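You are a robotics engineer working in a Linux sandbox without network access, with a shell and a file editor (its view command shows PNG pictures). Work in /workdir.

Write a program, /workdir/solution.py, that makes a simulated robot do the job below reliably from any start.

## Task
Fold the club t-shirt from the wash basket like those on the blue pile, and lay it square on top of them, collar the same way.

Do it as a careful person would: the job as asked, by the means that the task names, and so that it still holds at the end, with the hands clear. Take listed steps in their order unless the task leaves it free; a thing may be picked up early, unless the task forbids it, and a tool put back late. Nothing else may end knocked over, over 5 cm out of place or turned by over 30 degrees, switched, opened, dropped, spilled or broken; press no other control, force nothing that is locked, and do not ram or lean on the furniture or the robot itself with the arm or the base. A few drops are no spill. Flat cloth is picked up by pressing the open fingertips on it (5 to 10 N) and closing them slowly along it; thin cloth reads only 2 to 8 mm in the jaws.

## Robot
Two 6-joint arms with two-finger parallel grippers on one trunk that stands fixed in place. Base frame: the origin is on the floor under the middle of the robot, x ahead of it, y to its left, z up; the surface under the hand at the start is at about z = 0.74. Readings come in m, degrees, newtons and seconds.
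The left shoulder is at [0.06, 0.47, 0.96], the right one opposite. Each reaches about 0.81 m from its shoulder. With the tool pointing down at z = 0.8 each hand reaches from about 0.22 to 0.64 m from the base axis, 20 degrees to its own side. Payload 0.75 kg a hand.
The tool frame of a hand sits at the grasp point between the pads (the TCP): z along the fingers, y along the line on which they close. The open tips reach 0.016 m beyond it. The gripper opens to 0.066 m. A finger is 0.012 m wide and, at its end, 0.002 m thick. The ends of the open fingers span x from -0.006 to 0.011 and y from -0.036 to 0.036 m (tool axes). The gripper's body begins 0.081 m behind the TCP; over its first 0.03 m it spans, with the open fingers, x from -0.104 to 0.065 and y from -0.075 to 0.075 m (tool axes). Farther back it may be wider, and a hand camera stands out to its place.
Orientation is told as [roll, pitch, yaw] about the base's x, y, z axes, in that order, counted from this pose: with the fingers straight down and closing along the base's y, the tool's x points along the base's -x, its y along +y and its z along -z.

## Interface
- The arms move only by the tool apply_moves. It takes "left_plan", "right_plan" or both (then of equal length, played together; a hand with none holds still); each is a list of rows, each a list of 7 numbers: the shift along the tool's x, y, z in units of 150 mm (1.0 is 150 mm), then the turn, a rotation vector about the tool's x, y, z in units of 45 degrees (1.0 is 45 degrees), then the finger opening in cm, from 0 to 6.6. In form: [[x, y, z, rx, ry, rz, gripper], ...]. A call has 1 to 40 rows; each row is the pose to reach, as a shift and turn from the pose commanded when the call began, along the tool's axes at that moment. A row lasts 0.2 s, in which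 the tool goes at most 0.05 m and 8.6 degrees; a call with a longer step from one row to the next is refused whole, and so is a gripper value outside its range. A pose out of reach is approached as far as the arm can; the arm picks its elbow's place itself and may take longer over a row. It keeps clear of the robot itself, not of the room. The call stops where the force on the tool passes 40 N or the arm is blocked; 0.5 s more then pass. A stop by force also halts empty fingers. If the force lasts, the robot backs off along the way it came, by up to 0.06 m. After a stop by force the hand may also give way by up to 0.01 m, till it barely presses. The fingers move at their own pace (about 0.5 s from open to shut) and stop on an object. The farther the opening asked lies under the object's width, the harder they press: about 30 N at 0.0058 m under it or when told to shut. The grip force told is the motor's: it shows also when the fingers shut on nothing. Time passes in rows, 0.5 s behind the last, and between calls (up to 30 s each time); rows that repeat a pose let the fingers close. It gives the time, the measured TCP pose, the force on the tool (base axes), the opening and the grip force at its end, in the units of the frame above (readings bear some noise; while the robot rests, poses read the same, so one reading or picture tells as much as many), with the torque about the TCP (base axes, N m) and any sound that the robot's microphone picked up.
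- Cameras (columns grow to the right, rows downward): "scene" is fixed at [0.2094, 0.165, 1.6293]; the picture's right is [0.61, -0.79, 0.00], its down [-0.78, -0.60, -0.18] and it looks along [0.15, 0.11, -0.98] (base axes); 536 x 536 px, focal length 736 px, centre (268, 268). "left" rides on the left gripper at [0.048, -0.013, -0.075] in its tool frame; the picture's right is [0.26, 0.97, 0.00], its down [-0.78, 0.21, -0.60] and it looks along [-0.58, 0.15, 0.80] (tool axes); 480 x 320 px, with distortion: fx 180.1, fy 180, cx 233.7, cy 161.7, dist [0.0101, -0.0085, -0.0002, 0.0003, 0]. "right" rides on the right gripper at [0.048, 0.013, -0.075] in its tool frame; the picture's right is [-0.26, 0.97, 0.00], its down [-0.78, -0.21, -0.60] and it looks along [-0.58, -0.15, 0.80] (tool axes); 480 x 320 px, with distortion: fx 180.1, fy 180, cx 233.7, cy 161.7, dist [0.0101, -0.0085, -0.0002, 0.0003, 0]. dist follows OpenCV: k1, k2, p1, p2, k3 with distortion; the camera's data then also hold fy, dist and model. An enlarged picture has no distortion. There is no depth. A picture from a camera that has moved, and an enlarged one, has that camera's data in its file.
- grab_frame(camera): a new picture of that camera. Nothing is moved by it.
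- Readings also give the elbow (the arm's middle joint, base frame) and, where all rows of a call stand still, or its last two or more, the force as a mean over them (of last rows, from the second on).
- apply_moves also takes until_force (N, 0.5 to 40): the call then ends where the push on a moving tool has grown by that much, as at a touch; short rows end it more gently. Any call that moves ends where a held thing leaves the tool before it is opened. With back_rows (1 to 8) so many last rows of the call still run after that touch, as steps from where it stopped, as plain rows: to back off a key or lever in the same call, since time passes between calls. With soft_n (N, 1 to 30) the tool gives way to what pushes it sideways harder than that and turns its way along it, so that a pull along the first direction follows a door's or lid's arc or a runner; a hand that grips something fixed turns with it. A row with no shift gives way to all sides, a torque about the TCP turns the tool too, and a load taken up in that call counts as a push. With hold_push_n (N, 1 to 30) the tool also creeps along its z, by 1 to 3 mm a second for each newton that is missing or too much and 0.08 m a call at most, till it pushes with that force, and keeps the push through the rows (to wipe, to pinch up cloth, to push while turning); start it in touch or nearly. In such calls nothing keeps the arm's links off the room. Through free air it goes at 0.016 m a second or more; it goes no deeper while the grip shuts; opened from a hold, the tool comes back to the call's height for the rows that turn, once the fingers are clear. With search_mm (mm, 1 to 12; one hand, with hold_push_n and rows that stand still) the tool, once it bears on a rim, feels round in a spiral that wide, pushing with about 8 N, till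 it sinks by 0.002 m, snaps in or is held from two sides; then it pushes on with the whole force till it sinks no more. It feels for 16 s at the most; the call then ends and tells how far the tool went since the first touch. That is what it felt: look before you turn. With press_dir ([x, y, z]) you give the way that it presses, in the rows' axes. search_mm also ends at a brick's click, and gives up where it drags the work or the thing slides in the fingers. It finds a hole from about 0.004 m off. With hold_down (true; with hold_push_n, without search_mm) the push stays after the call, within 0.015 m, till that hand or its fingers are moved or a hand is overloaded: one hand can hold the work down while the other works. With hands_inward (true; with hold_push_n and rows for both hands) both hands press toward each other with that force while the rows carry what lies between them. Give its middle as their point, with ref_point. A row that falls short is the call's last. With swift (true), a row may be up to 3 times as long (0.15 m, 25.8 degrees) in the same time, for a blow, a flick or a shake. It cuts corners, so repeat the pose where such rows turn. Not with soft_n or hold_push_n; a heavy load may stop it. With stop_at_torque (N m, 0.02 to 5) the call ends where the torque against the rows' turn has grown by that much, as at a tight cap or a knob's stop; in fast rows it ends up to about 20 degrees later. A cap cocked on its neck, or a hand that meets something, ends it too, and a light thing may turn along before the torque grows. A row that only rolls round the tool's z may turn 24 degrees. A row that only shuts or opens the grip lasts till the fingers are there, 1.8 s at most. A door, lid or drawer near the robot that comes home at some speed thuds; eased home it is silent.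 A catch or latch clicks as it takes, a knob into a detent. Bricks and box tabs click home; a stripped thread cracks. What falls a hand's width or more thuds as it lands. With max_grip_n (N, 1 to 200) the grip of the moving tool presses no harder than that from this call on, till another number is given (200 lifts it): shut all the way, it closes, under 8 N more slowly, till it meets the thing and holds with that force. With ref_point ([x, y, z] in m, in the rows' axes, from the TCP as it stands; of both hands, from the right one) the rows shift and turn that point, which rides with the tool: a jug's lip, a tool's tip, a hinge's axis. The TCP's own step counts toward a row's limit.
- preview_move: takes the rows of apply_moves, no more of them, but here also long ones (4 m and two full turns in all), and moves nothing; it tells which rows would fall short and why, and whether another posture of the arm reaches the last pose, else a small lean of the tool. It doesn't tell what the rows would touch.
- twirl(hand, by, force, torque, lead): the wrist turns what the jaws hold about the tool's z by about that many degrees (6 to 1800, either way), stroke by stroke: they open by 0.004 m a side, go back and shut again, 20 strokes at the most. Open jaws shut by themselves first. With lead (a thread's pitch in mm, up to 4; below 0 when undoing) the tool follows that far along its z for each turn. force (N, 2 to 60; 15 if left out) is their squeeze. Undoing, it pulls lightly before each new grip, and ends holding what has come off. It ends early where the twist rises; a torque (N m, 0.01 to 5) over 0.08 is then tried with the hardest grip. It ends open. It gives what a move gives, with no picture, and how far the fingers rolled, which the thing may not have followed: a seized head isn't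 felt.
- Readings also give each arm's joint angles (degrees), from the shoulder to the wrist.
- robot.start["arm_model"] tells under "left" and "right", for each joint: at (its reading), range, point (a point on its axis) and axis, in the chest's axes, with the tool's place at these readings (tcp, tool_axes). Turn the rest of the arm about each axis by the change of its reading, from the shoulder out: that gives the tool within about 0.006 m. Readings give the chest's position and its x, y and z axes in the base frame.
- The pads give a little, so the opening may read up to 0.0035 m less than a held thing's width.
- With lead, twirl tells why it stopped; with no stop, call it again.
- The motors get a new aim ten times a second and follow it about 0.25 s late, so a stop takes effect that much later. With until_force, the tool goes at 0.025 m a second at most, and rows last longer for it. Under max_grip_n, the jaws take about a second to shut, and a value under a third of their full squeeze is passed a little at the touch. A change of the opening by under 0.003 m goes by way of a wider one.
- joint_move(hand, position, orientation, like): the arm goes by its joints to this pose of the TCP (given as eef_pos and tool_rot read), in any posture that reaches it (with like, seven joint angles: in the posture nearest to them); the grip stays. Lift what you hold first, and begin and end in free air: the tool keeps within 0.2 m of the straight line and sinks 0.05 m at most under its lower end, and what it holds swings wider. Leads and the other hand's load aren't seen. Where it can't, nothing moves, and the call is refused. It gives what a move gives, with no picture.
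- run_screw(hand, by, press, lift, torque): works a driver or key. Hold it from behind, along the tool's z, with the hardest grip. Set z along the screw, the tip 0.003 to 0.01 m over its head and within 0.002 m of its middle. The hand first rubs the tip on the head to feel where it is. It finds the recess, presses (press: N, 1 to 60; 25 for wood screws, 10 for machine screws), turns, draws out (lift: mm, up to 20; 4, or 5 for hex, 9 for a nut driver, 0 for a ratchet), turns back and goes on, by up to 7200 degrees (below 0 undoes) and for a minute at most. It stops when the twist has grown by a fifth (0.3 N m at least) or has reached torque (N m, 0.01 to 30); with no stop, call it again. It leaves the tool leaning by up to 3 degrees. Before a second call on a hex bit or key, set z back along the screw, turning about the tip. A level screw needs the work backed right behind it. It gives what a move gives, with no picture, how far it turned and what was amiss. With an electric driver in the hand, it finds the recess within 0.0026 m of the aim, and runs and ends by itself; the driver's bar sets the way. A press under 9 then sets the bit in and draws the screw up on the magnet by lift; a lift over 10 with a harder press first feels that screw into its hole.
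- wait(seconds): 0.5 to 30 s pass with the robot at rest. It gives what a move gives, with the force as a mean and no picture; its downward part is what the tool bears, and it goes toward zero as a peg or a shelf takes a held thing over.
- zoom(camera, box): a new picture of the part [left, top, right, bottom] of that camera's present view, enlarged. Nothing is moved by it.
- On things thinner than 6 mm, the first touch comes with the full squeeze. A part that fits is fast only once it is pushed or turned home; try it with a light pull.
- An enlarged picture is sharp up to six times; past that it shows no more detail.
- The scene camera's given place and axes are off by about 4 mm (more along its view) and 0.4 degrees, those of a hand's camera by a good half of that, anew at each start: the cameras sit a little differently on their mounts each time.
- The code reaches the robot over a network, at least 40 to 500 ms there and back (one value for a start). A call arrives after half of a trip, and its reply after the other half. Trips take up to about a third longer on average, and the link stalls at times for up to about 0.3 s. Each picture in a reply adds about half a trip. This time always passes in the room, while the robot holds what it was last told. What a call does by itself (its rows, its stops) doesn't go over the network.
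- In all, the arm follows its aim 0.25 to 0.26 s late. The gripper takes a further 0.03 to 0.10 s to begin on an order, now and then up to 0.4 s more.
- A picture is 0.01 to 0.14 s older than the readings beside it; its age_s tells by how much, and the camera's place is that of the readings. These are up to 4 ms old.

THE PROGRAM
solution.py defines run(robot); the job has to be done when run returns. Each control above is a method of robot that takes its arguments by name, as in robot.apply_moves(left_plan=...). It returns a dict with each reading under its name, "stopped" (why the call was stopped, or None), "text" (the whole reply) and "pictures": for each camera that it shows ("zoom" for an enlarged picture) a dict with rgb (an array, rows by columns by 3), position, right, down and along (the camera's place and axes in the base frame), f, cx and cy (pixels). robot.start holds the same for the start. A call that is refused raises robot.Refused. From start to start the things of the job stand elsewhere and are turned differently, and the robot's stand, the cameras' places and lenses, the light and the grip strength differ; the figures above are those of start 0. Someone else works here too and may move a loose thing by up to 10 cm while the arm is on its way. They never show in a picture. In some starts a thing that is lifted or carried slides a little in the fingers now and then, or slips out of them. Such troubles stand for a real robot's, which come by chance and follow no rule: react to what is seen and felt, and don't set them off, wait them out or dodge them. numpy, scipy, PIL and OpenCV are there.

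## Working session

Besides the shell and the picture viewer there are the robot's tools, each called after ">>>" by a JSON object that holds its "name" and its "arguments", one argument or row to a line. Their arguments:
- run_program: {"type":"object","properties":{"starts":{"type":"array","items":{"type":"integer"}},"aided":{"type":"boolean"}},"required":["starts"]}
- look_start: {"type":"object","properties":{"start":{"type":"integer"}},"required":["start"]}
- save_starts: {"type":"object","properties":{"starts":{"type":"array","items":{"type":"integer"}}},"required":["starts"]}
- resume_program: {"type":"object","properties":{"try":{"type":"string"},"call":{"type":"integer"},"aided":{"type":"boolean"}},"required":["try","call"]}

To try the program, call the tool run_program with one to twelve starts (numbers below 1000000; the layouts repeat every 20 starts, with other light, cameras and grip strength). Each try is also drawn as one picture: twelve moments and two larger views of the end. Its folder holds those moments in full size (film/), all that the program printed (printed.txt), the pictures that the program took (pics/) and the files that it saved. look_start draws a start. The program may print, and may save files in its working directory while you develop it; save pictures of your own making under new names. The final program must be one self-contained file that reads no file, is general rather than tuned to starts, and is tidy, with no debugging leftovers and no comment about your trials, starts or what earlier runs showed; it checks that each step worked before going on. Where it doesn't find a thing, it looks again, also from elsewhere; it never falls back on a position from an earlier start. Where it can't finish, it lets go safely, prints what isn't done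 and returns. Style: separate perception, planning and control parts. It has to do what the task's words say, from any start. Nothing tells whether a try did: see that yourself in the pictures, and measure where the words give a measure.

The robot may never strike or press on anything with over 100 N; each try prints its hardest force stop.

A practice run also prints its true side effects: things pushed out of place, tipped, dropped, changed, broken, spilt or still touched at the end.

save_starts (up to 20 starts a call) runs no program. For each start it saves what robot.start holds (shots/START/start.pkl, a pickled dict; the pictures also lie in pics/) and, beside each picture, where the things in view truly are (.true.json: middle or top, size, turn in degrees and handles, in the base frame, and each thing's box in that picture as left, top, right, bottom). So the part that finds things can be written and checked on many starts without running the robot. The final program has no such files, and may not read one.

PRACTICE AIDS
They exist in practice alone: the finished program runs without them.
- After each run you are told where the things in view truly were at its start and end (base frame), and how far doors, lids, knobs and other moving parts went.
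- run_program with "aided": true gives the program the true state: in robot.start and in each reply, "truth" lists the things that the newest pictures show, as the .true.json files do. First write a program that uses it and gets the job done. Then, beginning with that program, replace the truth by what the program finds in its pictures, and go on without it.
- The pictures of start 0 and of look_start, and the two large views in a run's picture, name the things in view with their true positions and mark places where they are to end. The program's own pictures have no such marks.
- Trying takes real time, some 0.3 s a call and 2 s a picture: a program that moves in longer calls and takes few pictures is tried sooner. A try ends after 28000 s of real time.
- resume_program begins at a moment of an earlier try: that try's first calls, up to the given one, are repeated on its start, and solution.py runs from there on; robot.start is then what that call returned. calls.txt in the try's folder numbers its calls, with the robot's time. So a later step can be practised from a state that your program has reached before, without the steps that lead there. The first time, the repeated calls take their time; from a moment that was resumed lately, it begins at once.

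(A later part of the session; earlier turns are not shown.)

```bash
cd /workdir; ls -R runs/003_start0; cat runs/003_start0/calls.txt; cut -c1-400 runs/003_start0/printed.txt
```

```text
runs/003_start0:
calls.txt
film
film.png
pics
printed.txt
solution.py

runs/003_start0/film:
00_0s.png
01_0s.png
02_0s.png
03_5s.png
04_5s.png
05_5s.png
06_5s.png
07_5s.png
08_5s.png
09_6s.png
10_6s.png
11_6s.png

runs/003_start0/pics:
000_left.json
000_left.png
000_right.json
000_right.png
000_scene.json
000_scene.png
002_right.json
002_right.png
004_right.json
004_right.png
007_right.json
007_right.png
008_zoom.json
008_zoom.png
009_zoom.json
009_zoom.png
1 1.1 s apply_moves
2 1.2 s grab_frame
3 3.7 s apply_moves
4 3.8 s grab_frame
5 5.3 s apply_moves
6 5.5 s grab_frame
7 5.6 s zoom
8 5.8 s zoom
[{'name': 'blue club t-shirt', 'centre': [0.428, 0.219, 0.776], 'corners': [[0.378, 0.129, 0.761], [0.523, 0.181, 0.785], [0.419, 0.321, 0.757], [0.32, 0.261, 0.747]], 'top_z': 0.845, 'own_corners': [[0.397, 0.19, 0.746], [0.416, 0.246, 0.745], [0.411, 0.309, 0.745], [0.458, 0.166, 0.745]], 'lies_open': 0.19, 'neck': [0.451, 0.279, 0.769]}, {'name': 'wash basket', 'centre': [0.419, 0.222, 0.77], '
go [ 0.42   -0.1137  1.1   ] [0, 30, 0] 5 real 0.9420928955078125 []
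clock: 1.1
left_eef_pos: [0.3816, 0.3901, 1.0747]
left_tool_rot: [0.1, 1.1, 0.0]
left_ft_force: [0.7, -0.9, 0.0]
left_torque: [0.04, 0.01, 0.02]
left_finger_gap: 0.066
left_finger_force: 0.0
left_joint angles: [13.9, -4.5, 0.0, 92.5, 0.1, 93.2, 13.9]
left_elbow: [0.095, 0.461, 1.264]
right_eef_pos: [0.3358, -0.0516, 1.0641]
right_tool_rot: [-0.9, 11.1, 0.0]
right_ft_force: [-1.6, -1.0, 0.4]
right_torque: [-0.02, -0.04, -0.01]
right_finger_gap: 0.066
right_finger_force: 0.1
right_joint angles: [53.3, 47.1, 0.0, 15.3, 10.2, 124.7, 58.4]
right_elbow: [0.2161, -0.2612, 1.121]
right hand out of reach, approached as far as the arm can: row 2 (row 2: joint 5 at its end (1 is at the shoulder); short by 0.009 m and 2.0 degrees)
right joints allow a turn about the tool's z of: [110.0, -230.0]
chest position: [0.0, 0.0, 0.9599]
chest axes: [[1.0, 0.0, 0.0], [0.0, 1.0, 0.0], [0.0, 0.0, 1.0]]
grab 0.6510069370269775 taken [{'name': 'blue club t-shirt', 'centre': [0.428, 0.219, 0.776], 'corners': [[0.378, 0.129, 0.761], [0.523, 0.181, 0.785], [0.419, 0.321, 0.757], [0.32, 0.261, 0.747]], 'top_z': 0.845, 'own_corners': [[0.397, 0.19, 0.746], [0.416, 0.246, 0.745], [0.411, 0.309, 0.745], [0.458, 0.166, 0.745]], 'lies_open': 0.19, 'neck': [0.451, 0.279, 0.769]}, {'name': 'wash basket', 'ce
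go [ 0.42   -0.4137  1.1   ] [0, 30, 0] 8 real 2.1349077224731445 []
clock: 3.7
left_eef_pos: [0.3818, 0.39, 1.0747]
left_tool_rot: [0.1, 1.1, 0.0]
left_ft_force: [0.5, 0.2, -0.5]
left_torque: [0.03, 0.01, 0.01]
left_finger_gap: 0.066
left_finger_force: 0.1
left_joint angles: [13.9, -4.5, 0.0, 92.5, 0.2, 93.2, 13.8]
left_elbow: [0.095, 0.461, 1.264]
right_eef_pos: [0.3359, -0.3496, 1.0636]
right_tool_rot: [0.3, 11.3, 0.3]
right_ft_force: [1.2, 0.8, 0.7]
right_torque: [0.06, 0.02, -0.02]
right_finger_gap: 0.066
right_finger_force: 0.0
right_joint angles: [20.8, -4.2, 0.0, 95.0, 4.3, 99.7, 20.7]
right_elbow: [0.0949, -0.4569, 1.2639]
right joints allow a turn about the tool's z of: [150.0, -190.0]
chest position: [0.0, 0.0, 0.9599]
chest axes: [[1.0, 0.0, 0.0], [0.0, 1.0, 0.0], [0.0, 0.0, 1.0]]
grab 0.7918827533721924 taken [{'name': 'blue club t-shirt', 'centre': [0.428, 0.219, 0.776], 'corners': [[0.378, 0.129, 0.761], [0.523, 0.181, 0.785], [0.419, 0.321, 0.757], [0.32, 0.261, 0.747]], 'top_z': 0.845, 'own_corners': [[0.397, 0.19, 0.746], [0.416, 0.246, 0.745], [0.411, 0.309, 0.745], [0.458, 0.166, 0.745]], 'lies_open': 0.19, 'neck': [0.451, 0.279, 0.769]}, {'name': 'wash basket', 'ce
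go [ 0.4    -0.4137  0.95  ] [0, 30, 0] 4 real 1.733597755432129 []
clock: 5.3
left_eef_pos: [0.3818, 0.3901, 1.0747]
left_tool_rot: [0.1, 1.1, 0.0]
left_ft_force: [0.5, 0.5, 0.0]
left_torque: [0.0, -0.02, 0.0]
left_finger_gap: 0.066
left_finger_force: 0.0
left_joint angles: [13.9, -4.5, 0.0, 92.5, 0.2, 93.2, 13.8]
left_elbow: [0.095, 0.461, 1.264]
right_eef_pos: [0.3646, -0.3488, 0.9207]
right_tool_rot: [0.5, 10.7, 0.7]
right_ft_force: [1.2, 0.9, 0.2]
right_torque: [0.04, 0.02, -0.04]
right_finger_gap: 0.066
right_finger_force: 0.1
right_joint angles: [19.3, 6.6, 0.0, 109.9, 4.1, 73.5, 17.2]
right_elbow: [0.1479, -0.4389, 1.2511]
right joints allow a turn about the tool's z of: [150.0, -190.0]
chest position: [0.0, 0.0, 0.9599]
chest axes: [[1.0, 0.0, 0.0], [0.0, 1.0, 0.0], [0.0, 0.0, 1.0]]
grab 0.927527666091919 taken [{'name': 'blue club t-shirt', 'centre': [0.428, 0.219, 0.776], 'corners': [[0.378, 0.129, 0.761], [0.523, 0.181, 0.785], [0.419, 0.321, 0.757], [0.32, 0.261, 0.747]], 'top_z': 0.845, 'own_corners': [[0.397, 0.19, 0.746], [0.416, 0.246, 0.745], [0.411, 0.309, 0.745], [0.458, 0.166, 0.745]], 'lies_open': 0.19, 'neck': [0.451, 0.279, 0.769]}, {'name': 'folded blue t-shir
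zoom 0.7022578716278076 2.00 times; it has an f, cx and cy of its own {'position': array([ 0.3323, -0.3355,  1.002 ]), 'right': array([ 0.2421,  0.9694, -0.0389]), 'down': array([ 0.875 , -0.2009,  0.4405]), 'along': array([ 0.4192, -0.1407, -0.8969]), 'f': 360.0, 'cx': 227.3, 'cy': 323.3, 'age_s': 0.044, 'rgb': (320, 480, 3)}
zoom 1.4383363723754883 0.96 times; it has an f, cx and cy of its own {'position': array([ 0.3323, -0.3355,  1.002 ]), 'right': array([ 0.2421,  0.9694, -0.039 ]), 'down': array([ 0.8751, -0.2009,  0.4404]), 'along': array([ 0.4191, -0.1408, -0.897 ]), 'f': 172.6, 'cx': 232.9, 'cy': 161.6, 'age_s': 0.033, 'rgb': (320, 480, 3)}
```

View /workdir/runs/003_start0/film.png

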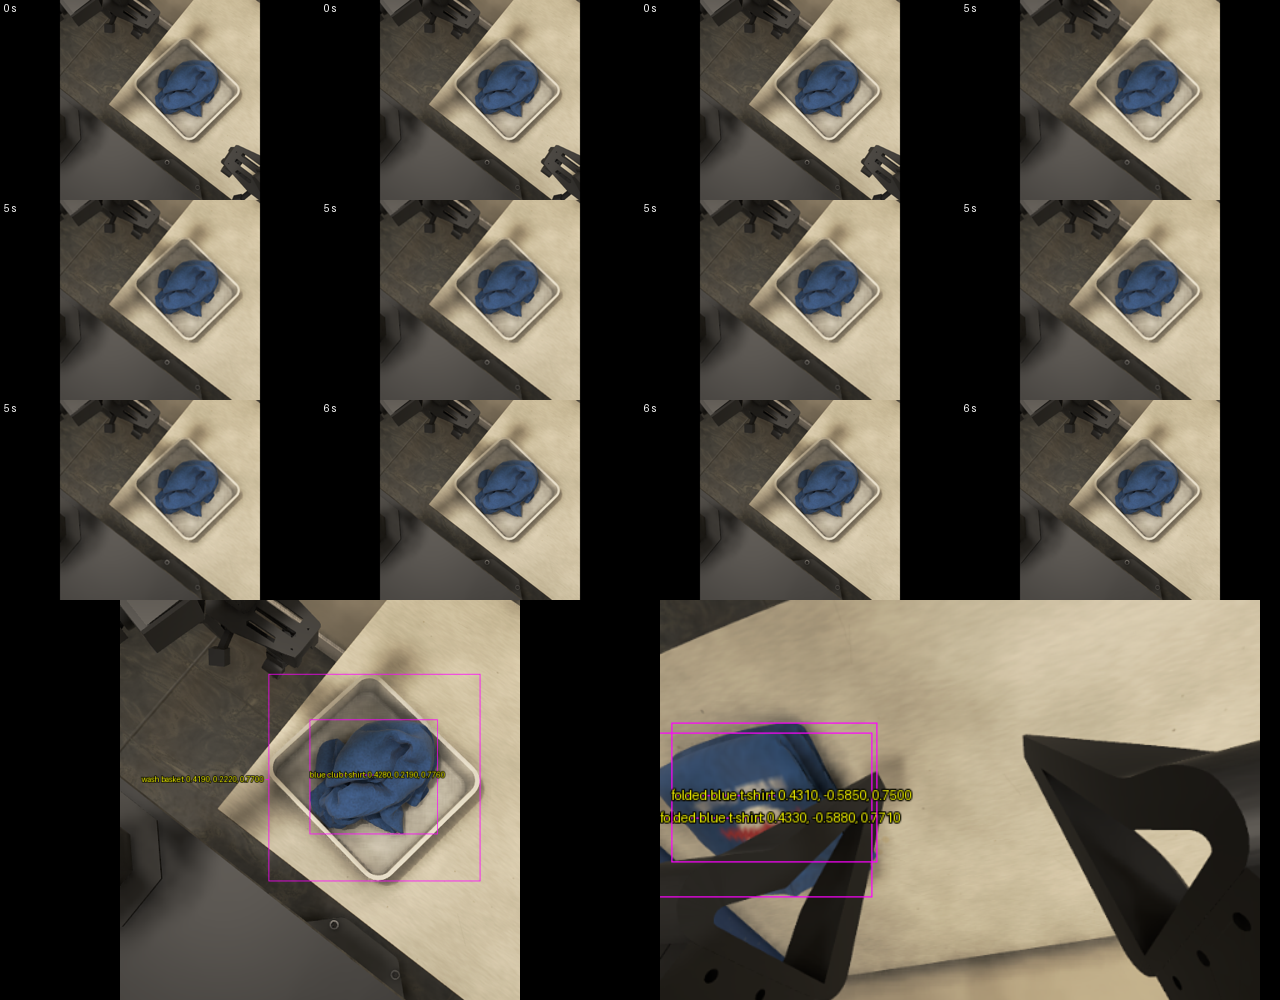

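```bash
mkdir -p /workdir/dev; cd /workdir; cat > dev/kin.py <<'EOF'
import numpy as np
from scipy.spatial.transform import Rotation as Rot

TOOL_DOWN = np.diag([-1.0, 1.0, -1.0])
UP = np.array([0.0, 0.0, 1.0])
SHOULDER = {'left': np.array([0.06, 0.47, 0.96]), 'right': np.array([0.06, -0.47, 0.96])}
L1, L2, L3, BEND = 0.3059, 0.300, 0.1997, 11.25
RANGE = np.array([[-175, 175], [-104, 70], [0, 0], [2, 178], [-175, 175], [-105, 126], [-175, 175]], float)

def unit(v):
    v = np.asarray(v, float)
    return v / np.linalg.norm(v)

def from_rpy(rpy):
    return Rot.from_euler('xyz', rpy, degrees=True).as_matrix() @ TOOL_DOWN

def to_rpy(R):
    return Rot.from_matrix(R @ TOOL_DOWN).as_euler('xyz', degrees=True)

def turn(axis, deg):
    return Rot.from_rotvec(unit(axis) * deg, degrees=True).as_matrix()

def fk(hand, q):
    s = 1 if hand == 'right' else -1
    A = turn(UP, s * q[0])
    e = SHOULDER[hand] + A @ turn([0, 1, 0], q[1] + BEND) @ UP * L1
    F = A @ turn([0, 1, 0], q[1] + q[3])
    w = e + F @ UP * L2
    R = F @ turn(UP, s * q[4]) @ turn([0, 1, 0], q[5]) @ turn(UP, s * q[6])
    return w + R[:, 2] * L3, R

def ik(hand, p, R, flip=False):
    s = 1 if hand == 'right' else -1
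    w = np.asarray(p) - R[:, 2] * L3 - SHOULDER[hand]
    az = np.degrees(np.arctan2(w[1], w[0]))
    r, d = np.hypot(w[0], w[1]), np.linalg.norm(w)
    if d > L1 + L2 - 0.002 or d < 0.1:
        return None
    a = np.degrees(np.arccos((L1**2 + d * d - L2**2) / (2 * L1 * d)))
    b = np.degrees(np.arccos((L2**2 + d * d - L1**2) / (2 * L2 * d)))
    el = np.degrees(np.arctan2(r, w[2]))
    q1 = el - a - BEND
    F = turn(UP, az) @ turn([0, 1, 0], el + b)
    M = F.T @ R
    q5 = np.degrees(np.arccos(np.clip(M[2, 2], -1, 1)))
    q4 = np.degrees(np.arctan2(M[1, 2], M[0, 2]))
    q6 = np.degrees(np.arctan2(M[2, 1], -M[2, 0]))
    if flip:
        q4, q5, q6 = (q4 + 360) % 360 - 180, -q5, (q6 + 360) % 360 - 180
    return np.array([s * az, q1, 0, el + b - q1, s * q4, q5, s * q6])

def margin(q):
    if q is None:
        return -999
    m = np.minimum(q - RANGE[:, 0], RANGE[:, 1] - q)
    return np.delete(m, 2).min()
EOF
cd dev; python3 -c "
from kin import *
import pickle
for i in (0,1,5):
  s=pickle.load(open(f'../shots/{i}/start.pkl','rb'))
  for h in ('left','right'):
    p,R=fk(h,s[h+'_joint angles']); print(p-s[h+'_eef_pos'],to_rpy(R)-s[h+'_tool_rot'], ik(h,s[h+'_eef_pos'],from_rpy(s[h+'_tool_rot'])).round(1)-s[h+'_joint angles'])
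for i in range(20):
  s=pickle.load(open(f'../shots/{i}/start.pkl','rb'))
  h='right';R=from_rpy(s[h+'_tool_rot']);c=s['pictures'][h]
  print(i,s['left_eef_pos'],s['right_eef_pos'],(R.T@(c['position']-s[h+'_eef_pos'])).round(4),(R.T@c['along']).round(3),c['f'],c['cx'],c['cy'],c['dist'][:2])
"
cd ..; cat dev/kin.py > solution.py; cat >> solution.py <<'EOF'
import os,time
def run(robot):
    print(os.getcwd(), os.listdir('.'), os.cpu_count())
    def jm(h,q):
        p,R=fk(h,q); t=time.time()
        r=robot.joint_move(hand=h,position=list(p),orientation=list(to_rpy(R)),like=list(q))
        print('jm',p.round(4),to_rpy(R).round(1),'->',r[h+'_eef_pos'],r[h+'_tool_rot'],r[h+'_joint angles'],r['clock'],time.time()-t)
    for q in ([20,-10,0,60,0,70,170],[-15,-10,0,60,0,70,170],[-15,-10,0,60,0,100,170]):
        jm('right',q); r=robot.grab_frame(camera='right')
    print([t['name'] for t in r['truth']], r['truth'][1:])
    robot.apply_moves(right_plan=[[0,0,0,0,0,0,0]]); r=robot.grab_frame(camera='right')
    robot.apply_moves(right_plan=[[0,0,0,0,0,0,6.6]])
    jm('right',[-15,-10,0,80,0,60,170]); r=robot.grab_frame(camera='right')
    r=robot.zoom(camera='right',box=[120,0,360,160])
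    r=robot.zoom(camera='right',box=[140,0,340,200]); print(r['pictures']['zoom']['rgb'].shape,r['text'])
    r=robot.zoom(camera='right',box=[40,0,440,100]); print(r['pictures']['zoom']['rgb'].shape,r['text'])
EOF
```

```text
[ 0.00017962 -0.00025715 -0.00010671] [-0.01168662  0.06485486  0.00293089] [ 0.  -0.1  0.   0.1 -0.   0.   0. ]
[3.37606239e-05 1.03472042e-05 3.46705284e-05] [0.0073713  0.06714373 0.01781962] [ 0.   0.   0.   0.1 -0.1 -0.1  0. ]
[-8.47581118e-06 -1.41818381e-04 -2.41385047e-04] [-0.01575499  0.06585416  0.00289201] [ 0.  -0.1  0.   0.  -0.   0.   0. ]
[-0.00027123  0.00028743  0.00011358] [-0.07686197  0.05833817 -0.00778856] [ 0.  -0.2  0.   0.4 -0.  -0.3  0. ]
[ 1.90272767e-04 -8.54627310e-06  1.68755686e-04] [0.01930887 0.07131204 0.00618806] [ 0.  -0.1  0.   0.1 -0.  -0.1  0. ]
[-1.85353402e-04  4.49374041e-04 -4.03874624e-05] [0.05023519 0.05495497 0.09540025] [ 0.  -0.1  0.   0.1 -0.1  0.   0.1]
0 [0.3817, 0.3906, 1.0747] [0.2871, -0.0137, 1.0436] [ 0.047   0.0137 -0.075 ] [-0.576 -0.153  0.803] 180.1 233.7 161.7 [ 0.0101 -0.0085]
1 [0.4327, 0.3786, 1.0017] [0.351, -0.0104, 0.976] [ 0.0473  0.0141 -0.075 ] [-0.575 -0.154  0.803] 180.1 233.7 161.7 [ 0.0101 -0.0085]
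2 [0.3517, 0.0232, 0.9756] [0.336, -0.3133, 1.0523] [ 0.0483  0.0138 -0.0748] [-0.575 -0.153  0.804] 180.1 233.7 161.7 [ 0.0101 -0.0085]
3 [0.3428, 0.0864, 1.0354] [0.3012, -0.1858, 1.1078] [ 0.0475  0.0118 -0.075 ] [-0.578 -0.152  0.802] 180.1 233.7 161.7 [ 0.0101 -0.0085]
4 [0.3332, 0.1178, 1.0404] [0.3722, -0.1886, 1.0148] [ 0.0484  0.013  -0.0751] [-0.577 -0.152  0.802] 180.1 233.7 161.7 [ 0.0101 -0.0085]
5 [0.3136, 0.1654, 1.0692] [0.265, -0.1157, 1.0811] [ 0.0483  0.0118 -0.0751] [-0.577 -0.15   0.803] 180.1 233.7 161.7 [ 0.0101 -0.0085]
6 [0.3459, 0.0686, 1.0078] [0.3367, -0.248, 1.058] [ 0.0481  0.0113 -0.0751] [-0.578 -0.154  0.802] 180.1 233.7 161.7 [ 0.0101 -0.0085]
7 [0.2881, 0.0185, 1.0357] [0.3958, -0.3264, 1.0275] [ 0.0467  0.0116 -0.0751] [-0.576 -0.154  0.803] 180.1 233.7 161.7 [ 0.0101 -0.0085]
8 [0.3542, 0.2833, 1.0044] [0.3481, -0.0485, 0.9766] [ 0.0487  0.0128 -0.075 ] [-0.575 -0.152  0.804] 180.1 233.7 161.7 [ 0.0101 -0.0085]
9 [0.3135, 0.1636, 1.0483] [0.3311, -0.1214, 0.9783] [ 0.049   0.0129 -0.075 ] [-0.577 -0.152  0.803] 180.1 233.7 161.7 [ 0.0101 -0.0085]
10 [0.3662, 0.2931, 1.0035] [0.3496, -0.0405, 1.0249] [ 0.0489  0.0123 -0.0748] [-0.575 -0.152  0.804] 180.1 233.7 161.7 [ 0.0101 -0.0085]
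11 [0.3448, 0.0761, 0.9765] [0.3312, -0.2558, 1.0928] [ 0.0466  0.0128 -0.0749] [-0.578 -0.155  0.801] 180.1 233.7 161.7 [ 0.0101 -0.0085]
12 [0.3471, 0.0615, 0.9768] [0.3413, -0.2413, 1.0935] [ 0.0469  0.0135 -0.0753] [-0.577 -0.152  0.803] 180.1 233.7 161.7 [ 0.0101 -0.0085]
13 [0.3389, 0.1008, 1.0399] [0.3259, -0.1357, 1.0456] [ 0.0483  0.0137 -0.0749] [-0.578 -0.154  0.802] 180.1 233.7 161.7 [ 0.0101 -0.0085]
14 [0.3389, 0.1004, 1.0359] [0.3672, -0.2488, 1.0654] [ 0.0473  0.0121 -0.0752] [-0.576 -0.153  0.803] 180.1 233.7 161.7 [ 0.0101 -0.0085]
15 [0.3504, 0.0358, 0.976] [0.4576, -0.3372, 1.0206] [ 0.0484  0.014  -0.0751] [-0.575 -0.152  0.804] 180.1 233.7 161.7 [ 0.0101 -0.0085]
16 [0.3124, 0.3295, 1.0156] [0.3505, -0.0111, 0.9757] [ 0.0467  0.0121 -0.0748] [-0.576 -0.155  0.802] 180.1 233.7 161.7 [ 0.0101 -0.0085]
17 [0.3028, 0.335, 1.0853] [0.3496, -0.0313, 0.9766] [ 0.047   0.0135 -0.075 ] [-0.575 -0.152  0.804] 180.1 233.7 161.7 [ 0.0101 -0.0085]
18 [0.2847, 0.053, 1.0431] [0.3627, -0.2697, 0.9999] [ 0.0467  0.0135 -0.075 ] [-0.577 -0.154  0.802] 180.1 233.7 161.7 [ 0.0101 -0.0085]
19 [0.3562, 0.2184, 1.0112] [0.3466, -0.0619, 1.036] [ 0.0473  0.0136 -0.075 ] [-0.577 -0.153  0.802] 180.1 233.7 161.7 [ 0.0101 -0.0085]
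```

>>> {"name": "run_program", "arguments": {
  "starts": [0],
  "aided": true
}}

```text
start 0: the program ran to its end; ended at 11 s after 14 calls; force stops 0; side effects: none; picture: runs/004_start0/film.png
truly, at the start (base frame, m): blue club t-shirt middle [0.428, 0.219, 0.776], its own corners (two of the hem, then the upper outer ends) [[0.397, 0.19, 0.746], [0.416, 0.246, 0.745], [0.411, 0.309, 0.745], [0.458, 0.166, 0.745]], the middle of its top edge [0.451, 0.279, 0.769], 19% lying open; wash basket middle [0.419, 0.222, 0.77], turned -99.0 degrees
truly, at the end (base frame, m): blue club t-shirt middle [0.428, 0.219, 0.776], its own corners (two of the hem, then the upper outer ends) [[0.397, 0.19, 0.746], [0.416, 0.246, 0.745], [0.411, 0.309, 0.745], [0.458, 0.166, 0.745]], the middle of its top edge [0.451, 0.279, 0.769], 19% lying open; wash basket middle [0.419, 0.222, 0.77], turned -99.0 degrees
/workdir/runs/004_start0 ['.link', 'solution.py', 'printed.txt', 'pics'] 2
jm [ 0.4447 -0.33    1.3588] [  16.7   58.5 -140.6] -> [0.4495, -0.3261, 1.3499] [17.0, 57.1, -139.7] [20.3, -9.2, 0.0, 60.4, 0.0, 70.0, 169.2] 2.1 0.9304280281066895
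jm [ 0.4555 -0.576   1.3588] [  16.7   58.5 -175.6] -> [0.4615, -0.5762, 1.3495] [15.2, 57.3, -176.7] [-14.9, -9.2, 0.0, 60.4, 0.3, 70.1, 170.1] 3.8 0.701146125793457
jm [ 0.3849 -0.5571  1.2857] [  5.7  29.5 176.5] -> [0.3891, -0.5578, 1.2781] [5.3, 28.1, 176.4] [-15.0, -9.2, 0.0, 60.4, 0.1, 100.2, 169.9] 5.4 0.5958976745605469
['blue club t-shirt', 'wash basket'] [{'name': 'wash basket', 'centre': [0.419, 0.222, 0.77], 'size': [0.25, 0.23, 0.06], 'yaw': -99.0, 'tilt': 0, 'foot_top_z': [0.74, 0.8]}]
jm [ 0.4865 -0.5843  1.2401] [  11.7   49.  -179.7] -> [0.4881, -0.586, 1.233] [11.4, 47.8, 179.9] [-15.1, -9.4, 0.0, 80.1, -0.2, 60.4, 170.0] 10.0 0.6453890800476074
(320, 480, 3) 1.60 times; it has an f, cx and cy of its own
(320, 480, 3) 1.18 times; it has an f, cx and cy of its own
```

```bash
cd /workdir; cat > dev/mont.py <<'EOF'
import sys,glob,os
from PIL import Image, ImageDraw
# usage: mont.py out cols width files...
out,cols,w=sys.argv[1],int(sys.argv[2]),int(sys.argv[3]); fs=sys.argv[4:]
ims=[Image.open(f).convert('RGB') for f in fs]
h=int(w*ims[0].height/ims[0].width)
M=Image.new('RGB',(w*cols,h*((len(ims)+cols-1)//cols)))
for i,(f,im) in enumerate(zip(fs,ims)):
    s=min(w/im.width,h/im.height); im=im.resize((int(im.width*s),int(im.height*s)),Image.LANCZOS)
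    ps=f.split('/'); lab=(next((p for p in ps if '_start' in p),'')+' '+ps[-1])[:-4]
    d=ImageDraw.Draw(im); d.rectangle((0,0,6*len(lab),11),fill='black'); d.text((1,0),lab,fill='yellow')
    M.paste(im,(w*(i%cols),h*(i//cols)))
M.save(out)
EOF
python3 dev/mont.py pics/m.png 3 480 $(ls runs/004_start0/pics/*.png | tail -n +4)
```

```text
(no output)
```

View /workdir/pics/m.png

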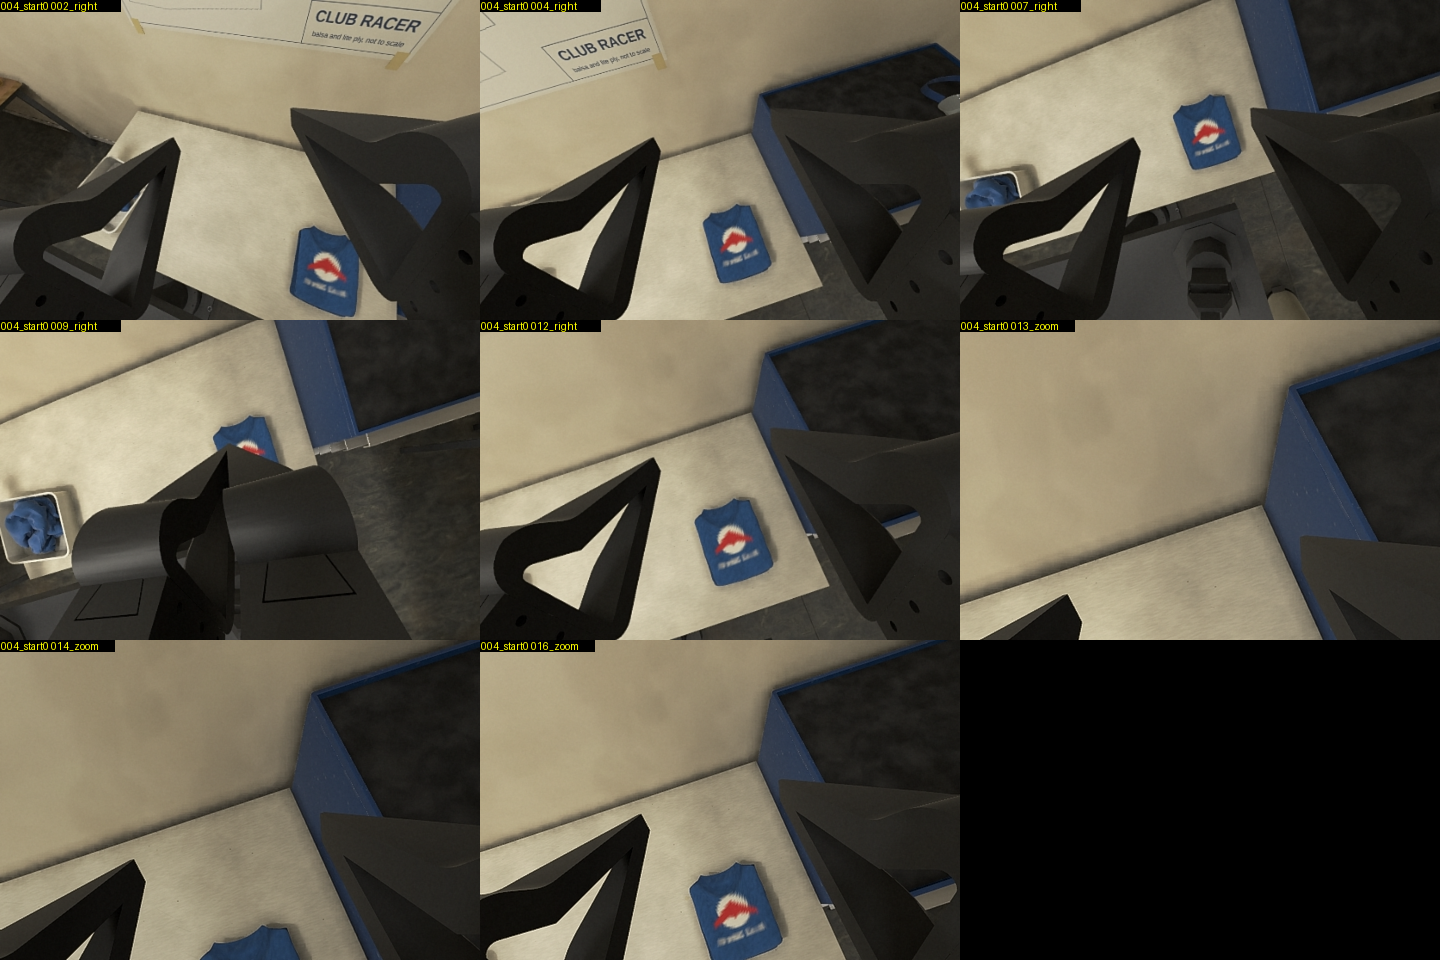

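```bash
cd /workdir; cat > dev/ctl.py <<'EOF'
import time, pickle
from kin import *
TABLE_Z = 0.74
def frame(z, yhint):
    z = unit(z); y = unit(np.asarray(yhint, float) - z * np.dot(yhint, z))
    return np.column_stack([np.cross(y, z), y, z])

class Arm:
    def __init__(self, robot, hand):
        self.robot, self.hand = robot, hand
        s = robot.start
        self.take(s)
        self.p, self.R = self.pos.copy(), self.rot.copy()
        self.g = 6.6 if self.gap > 0.03 else 0.0
        sy = 1 if hand == 'right' else -1
        self.cam_p = np.array([0.048, 0.013 * sy, -0.075])
        al = unit([-0.576, -0.153 * sy, 0.803]); ri = unit([-0.257 * sy, 0.966, 0]); ri = unit(ri - al * (ri @ al))
        self.cam_R = np.column_stack([ri, np.cross(al, ri), al])
    def take(self, r):
        h = self.hand; self.last = r
        if h + '_eef_pos' in r:
            self.pos = np.array(r[h + '_eef_pos']); self.rot = from_rpy(r[h + '_tool_rot'])
            self.gap = r[h + '_finger_gap']; self.force = np.array(r[h + '_ft_force']); self.q = np.array(r[h + '_joint angles'])
        return r
    def row(self, p, R, g):
        return [float(v) for v in (*(self.R.T @ (p - self.p) / 0.15), *(Rot.from_matrix(self.R.T @ R).as_rotvec(degrees=True) / 45), g)]
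    def path(self, ways, step=0.04, ang=8.0):
        out = []; p0, R0, g0 = self.p, self.R, self.g
        for w in ways:
            p1 = p0 if w[0] is None else np.array(w[0], float)
            R1 = R0 if len(w) < 2 or w[1] is None else w[1]
            g1 = g0 if len(w) < 3 or w[2] is None else w[2]
            rv = Rot.from_matrix(R0.T @ R1).as_rotvec()
            n = max(int(np.ceil(max(np.linalg.norm(p1 - p0) / step, np.degrees(np.linalg.norm(rv)) / ang))), w[3] if len(w) > 3 else 1)
            for k in range(1, n + 1):
                out.append((p0 + (p1 - p0) * k / n, R0 @ Rot.from_rotvec(rv * k / n).as_matrix(), g0 + (g1 - g0) * k / n))
            p0, R0, g0 = p1, R1, g1
        return out
    def play(self, poses, **kw):
        for i in range(0, len(poses), 40):
            part = poses[i:i + 40]; t = time.time(); c0 = self.last.get('clock', 0)
            r = self.take(self.robot.apply_moves(**{self.hand + '_plan': [self.row(*x) for x in part]}, **kw))
            self.p, self.R, self.g = part[-1]
            self.log('mv', r, t)
            if r['stopped']: break
        return r
    def log(self, what, r, t):
        extra = [l for l in r['text'].split('\n') if not l.startswith(('left_', 'right_', 'chest', 'clock')) and 'joints allow' not in l]
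        print(f"{r['clock']:.1f} {what} {self.hand[0]} cmd{self.p.round(3)} err{((self.pos-self.p)*1000).round(0)} F{self.force} gap {self.gap} real {time.time()-t:.1f}", r['stopped'] or '', *extra, flush=True)
    def go(self, *ways, step=0.04, ang=8.0, **kw):
        return self.play(self.path(ways, step, ang), **kw)
    def jump(self, p, R):
        q = max((ik(self.hand, p, R, f) for f in (False, True)), key=lambda q: min(margin(q), 1))
        if margin(q) < 0: print('jump: margin', margin(q), q)
        t = time.time()
        r = self.take(self.robot.joint_move(hand=self.hand, position=[float(v) for v in p], orientation=[float(v) for v in to_rpy(R)], like=[float(v) for v in q]))
        self.p, self.R = np.array(p, float), R
        self.log('jm', r, t)
        return r
    def cam_pose(self, eye, target, up, above=0.0):
        al = unit(np.array(target, float) - eye); ri = unit(np.cross(al, up))
        C = np.column_stack([ri, np.cross(al, ri), al]) @ turn([1, 0, 0], -above)
        R = C @ self.cam_R.T
        return np.array(eye) - R @ self.cam_p, R
    def down(self, p, yaw=0.0, tilt=0.0):
        """fingers down, leaning away from the shoulder by tilt; yaw in the base frame"""
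        d = np.array(p[:2]) - SHOULDER[self.hand][:2]
        return turn([d[1], -d[0], 0], tilt) @ turn(UP, yaw) @ TOOL_DOWN
    def az(self, p):
        d = np.array(p[:2]) - SHOULDER[self.hand][:2]
        return np.degrees(np.arctan2(d[1], d[0]))
def shirt(r):
    return next((t for t in r.get('truth', []) if t['name'].startswith('blue club')), None)
def thing(r, name):
    return next((t for t in r.get('truth', []) if t['name'].startswith(name)), None)
EOF
cat > solution.py <<'EOF'
import sys; sys.path.insert(0,'/workdir/dev')
from ctl import *
def run(robot):
    A=Arm(robot,'right'); L=Arm(robot,'left')
    b=np.array(thing(robot.start,'wash')['centre']); c=np.array(shirt(robot.start)['centre'])
    L.jump(*L.cam_pose([0.35,0.55,1.15],[0.42,-0.15,0.95],UP,0))
    R=A.down(c,A.az(c)+170,50)
    p=c+[-0.04,-0.04,0.02]
    print(ik('right',p,R))
    R=L.down(c,L.az(c),0)
    L.jump(c+[0,0,0.15],R)
    L.go((c+[0,0,0.01],),step=0.02)
    L.go((None,None,0,5),(None,None,0,2))
    L.go((c+[0,0,0.3],),([0.35,0.15,1.25],L.down(c,L.az(c),50)))
    A.jump(*A.cam_pose([0.42,-0.45,1.1],[0.35,0.15,1.0],UP,0))
    r=robot.grab_frame(camera='right'); print(shirt(r))
    L.go(([0.38,-0.12,1.25],L.down([0.38,-0.12],-60,80)))
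    r=robot.grab_frame(camera='right'); print(shirt(r))
    L.go(([0.42,-0.16,1.0],L.down([0.42,-0.16],-60,70)),([0.42,0.0,0.8],L.down([0.42,0],-60,30)),step=0.03)
    L.go((None,None,6.6,3),([0.35,0.3,1.05],))
    A.go((None,None,0))
    A.jump(*A.cam_pose([0.25,-0.2,1.35],[0.42,-0.15,0.74],[1,0,0],24))
    r=robot.grab_frame(camera='right'); print(shirt(r))
    r=robot.zoom(camera='right',box=[120,0,360,160])
EOF
```

```text
(no output)
```

>>> {"name": "run_program", "arguments": {
  "starts": [0],
  "aided": true
}}

```text
start 0: the program crashed; ended at 0 s after 1 calls; force stops 0; side effects: none; picture: runs/005_start0/film.png
truly, at the start (base frame, m): blue club t-shirt middle [0.428, 0.219, 0.776], its own corners (two of the hem, then the upper outer ends) [[0.397, 0.19, 0.746], [0.416, 0.246, 0.745], [0.411, 0.309, 0.745], [0.458, 0.166, 0.745]], the middle of its top edge [0.451, 0.279, 0.769], 19% lying open; wash basket middle [0.419, 0.222, 0.77], turned -99.0 degrees
truly, at the end (base frame, m): blue club t-shirt middle [0.428, 0.219, 0.776], its own corners (two of the hem, then the upper outer ends) [[0.397, 0.19, 0.746], [0.416, 0.246, 0.745], [0.411, 0.309, 0.745], [0.458, 0.166, 0.745]], the middle of its top edge [0.451, 0.279, 0.769], 19% lying open; wash basket middle [0.419, 0.222, 0.77], turned -99.0 degrees
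Traceback (most recent call last):
  File "solution.py", line 6, in run
    L.jump(*L.cam_pose([0.35,0.55,1.15],[0.42,-0.15,0.95],UP,0))
    ~~~~~~^^^^^^^^^^^^^^^^^^^^^^^^^^^^^^^^^^^^^^^^^^^^^^^^^^^^^^
  File "/workdir/dev/ctl.py", line 56, in jump
    r = self.take(self.robot.joint_move(hand=self.hand, position=[float(v) for v in p], orientation=[float(v) for v in to_rpy(R)], like=[float(v) for v in q]))
                  ~~~~~~~~~~~~~~~~~~~~~^^^^^^^^^^^^^^^^^^^^^^^^^^^^^^^^^^^^^^^^^^^^^^^^^^^^^^^^^^^^^^^^^^^^^^^^^^^^^^^^^^^^^^^^^^^^^^^^^^^^^^^^^^^^^^^^^^^^^^^
Refused: it found no way there; nothing moved
```

```bash
cd /workdir; python3 - <<'EOF'
s=open('dev/ctl.py').read()
s=s.replace("    def cam_pose(",'''    def sweep_path(self, p, R, g=None, step=0.045, ang=8.3):
        q0, q1 = ik(self.hand, self.p, self.R), ik(self.hand, p, R)
        if q0 is None: q0 = self.q
        if margin(q1) < 0: print('sweep: margin', margin(q1), q1)
        g = self.g if g is None else g
        fine = [fk(self.hand, q0 + (q1 - q0) * t) for t in np.linspace(0, 1, 200)]
        fine[-1] = (np.array(p, float), R)
        out, last, prev = [], (self.p, self.R), None
        for x in fine:
            if prev is not None and (np.linalg.norm(x[0] - last[0]) > step or np.degrees(Rot.from_matrix(last[1].T @ x[1]).magnitude()) > ang):
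                out.append((*prev, g)); last = prev
            prev = x
        out.append((*fine[-1], g))
        return out
    def sweep(self, p, R, g=None, **kw):
        return self.play(self.sweep_path(p, R, g, **kw))
    def cam_pose(''')
open('dev/ctl.py','w').write(s)
EOF
cat > solution.py <<'EOF'
import sys; sys.path.insert(0,'/workdir/dev')
from ctl import *
def run(robot):
    A=Arm(robot,'right'); L=Arm(robot,'left')
    b=np.array(thing(robot.start,'wash')['centre']); c=np.array(shirt(robot.start)['centre'])
    A.sweep(*A.cam_pose([0.40,-0.45,1.2],[0.35,0.15,1.0],UP,20),0)
    R=L.down(c,L.az(c),0)
    L.sweep(c+[0,0,0.15],R)
    L.go((c+[0,0,0.01],),step=0.02)
    L.go((None,None,0,5),(None,None,0,2))
    L.go((c+[0,0,0.3],),([0.35,0.15,1.25],L.down(c,L.az(c),50)))
    r=robot.grab_frame(camera='right'); print(shirt(r))
    r=robot.zoom(camera='right',box=[120,0,360,160])
    L.go(([0.38,-0.10,1.25],L.down([0.38,-0.12],-60,70)))
    r=robot.grab_frame(camera='right'); print(shirt(r))
    L.go(([0.40,-0.14,1.0],L.down([0.42,-0.16],-60,55)),([0.40,0.0,0.8],L.down([0.42,0],-60,30)),step=0.03)
    L.go((None,None,6.6,3),([0.35,0.3,1.05],))
    A.sweep(*A.cam_pose([0.3,-0.2,1.35],[0.42,-0.15,0.74],[1,0.5,0],24))
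    r=robot.grab_frame(camera='right'); print(shirt(r))
    r=robot.zoom(camera='right',box=[120,0,360,160])
EOF
cd dev; python3 -c "
from ctl import *
class Rb: start=pickle.load(open('../shots/0/start.pkl','rb'))
A=Arm(Rb,'right')
for a in (([0.40,-0.45,1.2],[0.35,0.15,1.0],UP,20),([0.3,-0.2,1.35],[0.42,-0.15,0.74],[1,0.5,0],24)): print(ik('right',*A.cam_pose(*a)).round())
"
```

```text
[-17.   5.   0. 105.  81. 110.  54.]
[  56.   -5.    0.   58.  -13.  105. -171.]
```

>>> {"name": "run_program", "arguments": {
  "starts": [0],
  "aided": true
}}

```text
start 0: the program ran to its end; ended at 53 s after 14 calls; force stops 0; side effects: none; picture: runs/006_start0/film.png
truly, at the start (base frame, m): blue club t-shirt middle [0.428, 0.219, 0.776], its own corners (two of the hem, then the upper outer ends) [[0.397, 0.19, 0.746], [0.416, 0.246, 0.745], [0.411, 0.309, 0.745], [0.458, 0.166, 0.745]], the middle of its top edge [0.451, 0.279, 0.769], 19% lying open; wash basket middle [0.419, 0.222, 0.77], turned -99.0 degrees
truly, at the end (base frame, m): blue club t-shirt middle [0.403, -0.06, 0.768], its own corners (two of the hem, then the upper outer ends) [[0.406, -0.156, 0.742], [0.412, -0.093, 0.741], [0.425, -0.029, 0.741], [0.44, -0.226, 0.741]], the middle of its top edge [0.451, 0.004, 0.742], 23% lying open; wash basket middle [0.419, 0.222, 0.77], turned -99.0 degrees
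3.6 mv r cmd[ 0.394 -0.377  1.148] err[ 1. -3. -4.] F[1.8 0.1 0.7] gap 0.0 real 2.6 
5.4 mv l cmd[0.428 0.219 0.926] err[-1.  5. -3.] F[-1.7  2.2 -0.8] gap 0.066 real 1.4 
7.7 mv l cmd[0.428 0.219 0.786] err[4. 1. 5.] F[1.1 0.5 1.2] gap 0.066 real 6.9 
20.1 mv l cmd[0.428 0.219 0.786] err[3. 1. 2.] F[-0.4  0.9  0.1] gap 0.0076 real 60.5 
23.8 mv l cmd[0.35 0.15 1.25] err[-1. -3. -6.] F[ 1.3 -2.   1.3] gap 0.0074 real 17.2 
{'name': 'blue club t-shirt', 'centre': [0.361, 0.129, 1.156], 'corners': [[0.372, 0.035, 1.04], [0.432, 0.091, 1.097], [0.407, 0.2, 1.134], [0.271, 0.17, 1.077]], 'top_z': 1.277, 'own_corners': [[0.363, 0.117, 0.997], [0.376, 0.151, 1.05], [0.375, 0.17, 1.124], [0.391, 0.049, 1.032]], 'lies_open': 0.14, 'neck': [0.376, 0.178, 1.154]}
26.1 mv l cmd[ 0.38 -0.1   1.25] err[  2.  -1. -11.] F[-1.8  3.5 -3.3] gap 0.0074 real 9.2 
{'name': 'blue club t-shirt', 'centre': [0.392, -0.135, 1.157], 'corners': [[0.418, -0.223, 1.068], [0.462, -0.085, 1.151], [0.335, -0.07, 1.062], [0.372, -0.234, 1.051]], 'top_z': 1.282, 'own_corners': [[0.396, -0.167, 1.0], [0.423, -0.141, 1.05], [0.431, -0.117, 1.126], [0.396, -0.227, 1.044]], 'lies_open': 0.13, 'neck': [0.43, -0.109, 1.153]}
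30.5 mv l cmd[0.4 0.  0.8] err[ 1. -0.  2.] F[ 0.7 -0.8  1.1] gap 0.0074 real 29.1 
43.5 mv l cmd[0.35 0.3  1.05] err[-1. -0. -6.] F[ 0.2  0.  -1.5] gap 0.066 real 56.3 
52.2 mv r cmd[ 0.288 -0.207  1.261] err[ 1. -3. -5.] F[-0.3 -0.3 -2. ] gap 0.0 real 6.2 
{'name': 'blue club t-shirt', 'centre': [0.403, -0.06, 0.768], 'corners': [[0.383, -0.192, 0.755], [0.46, -0.215, 0.748], [0.42, 0.067, 0.751], [0.39, 0.07, 0.753]], 'top_z': 0.83, 'own_corners': [[0.406, -0.156, 0.742], [0.412, -0.093, 0.741], [0.425, -0.029, 0.741], [0.44, -0.226, 0.741]], 'lies_open': 0.23, 'neck': [0.451, 0.004, 0.742]}
```

```bash
cd /workdir; python3 dev/mont.py pics/m.png 3 600 $(ls runs/006_start0/pics/*.png | tail -n +4)
```

```text
(no output)
```

View /workdir/pics/m.png

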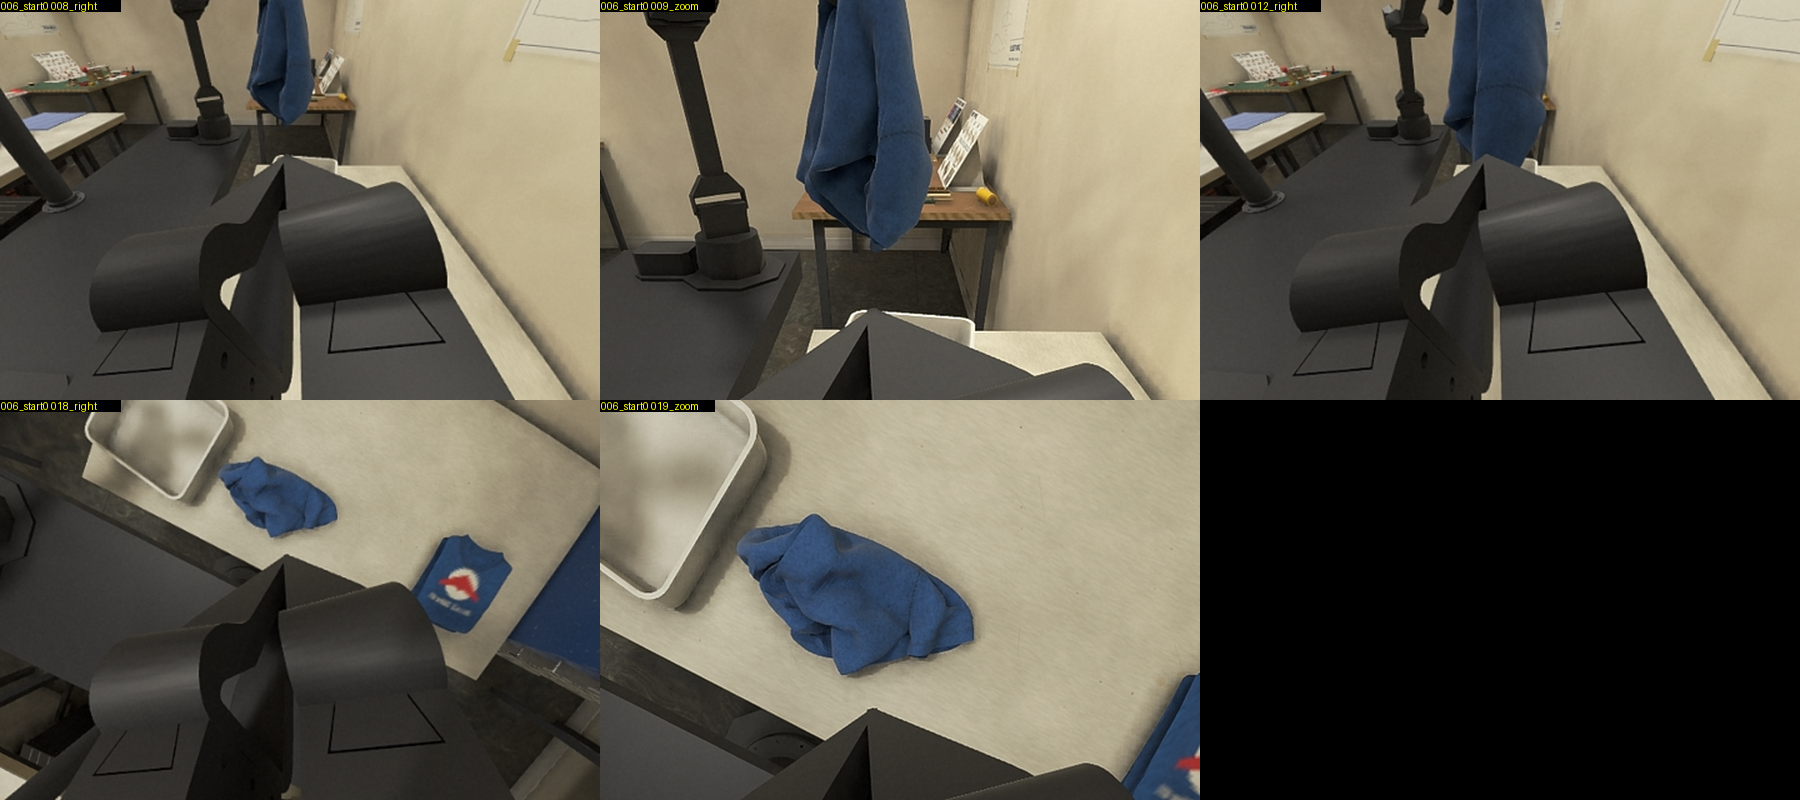

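```bash
cd /workdir; which gcc cc g++ clang tcc rustc go as ld node java gfortran make; python3 -c "
import pkgutil; print([m.name for m in pkgutil.iter_modules() if 'site-packages' in str(getattr(m.module_finder,'path',''))])"; lscpu | egrep 'Model name|Flags' | cut -c1-1500
cat > solution.py <<'EOF'
import sys; sys.path.insert(0,'/workdir/dev')
from ctl import *
def run(robot):
    t0=time.time()
    A=Arm(robot,'right'); L=Arm(robot,'left')
    A.log=L.log=lambda *a:None
    b=np.array(thing(robot.start,'wash')['centre']); c=np.array(shirt(robot.start)['centre'])
    out=[]
    for y in (b[1]-0.25,b[1]-0.5,b[1]-0.75):
        az=A.az([0.45,y])
        A.sweep(*fk('right',[az,-15,0,55,0,115,170]),0)
        out.append(robot.grab_frame(camera='right'))
    p=[0.36,b[1]-0.76,0.98]
    A.sweep(p,A.down(p,A.az(p)+190,10),6.6)
    r=robot.grab_frame(camera='right'); out.append(r)
    out.append(robot.grab_frame(camera='scene'))
    pickle.dump(out,open('views.pkl','wb'))
    print(time.strftime('%X',time.gmtime(t0)),time.time()-t0)
EOF
```

```text
['OpenGL', 'PIL', 'absl', 'etils', 'fsspec', 'glfw', 'importlib_resources', 'mujoco', 'numpy', 'scipy', 'typing_extensions', 'zipp']
which: no gcc in (/usr/local/sbin:/usr/local/bin:/usr/sbin:/usr/bin:/sbin:/bin)
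which: no cc in (/usr/local/sbin:/usr/local/bin:/usr/sbin:/usr/bin:/sbin:/bin)
which: no g++ in (/usr/local/sbin:/usr/local/bin:/usr/sbin:/usr/bin:/sbin:/bin)
which: no clang in (/usr/local/sbin:/usr/local/bin:/usr/sbin:/usr/bin:/sbin:/bin)
which: no tcc in (/usr/local/sbin:/usr/local/bin:/usr/sbin:/usr/bin:/sbin:/bin)
which: no rustc in (/usr/local/sbin:/usr/local/bin:/usr/sbin:/usr/bin:/sbin:/bin)
which: no go in (/usr/local/sbin:/usr/local/bin:/usr/sbin:/usr/bin:/sbin:/bin)
which: no as in (/usr/local/sbin:/usr/local/bin:/usr/sbin:/usr/bin:/sbin:/bin)
which: no ld in (/usr/local/sbin:/usr/local/bin:/usr/sbin:/usr/bin:/sbin:/bin)
which: no node in (/usr/local/sbin:/usr/local/bin:/usr/sbin:/usr/bin:/sbin:/bin)
which: no java in (/usr/local/sbin:/usr/local/bin:/usr/sbin:/usr/bin:/sbin:/bin)
which: no gfortran in (/usr/local/sbin:/usr/local/bin:/usr/sbin:/usr/bin:/sbin:/bin)
which: no make in (/usr/local/sbin:/usr/local/bin:/usr/sbin:/usr/bin:/sbin:/bin)
bash: lscpu: command not found
```

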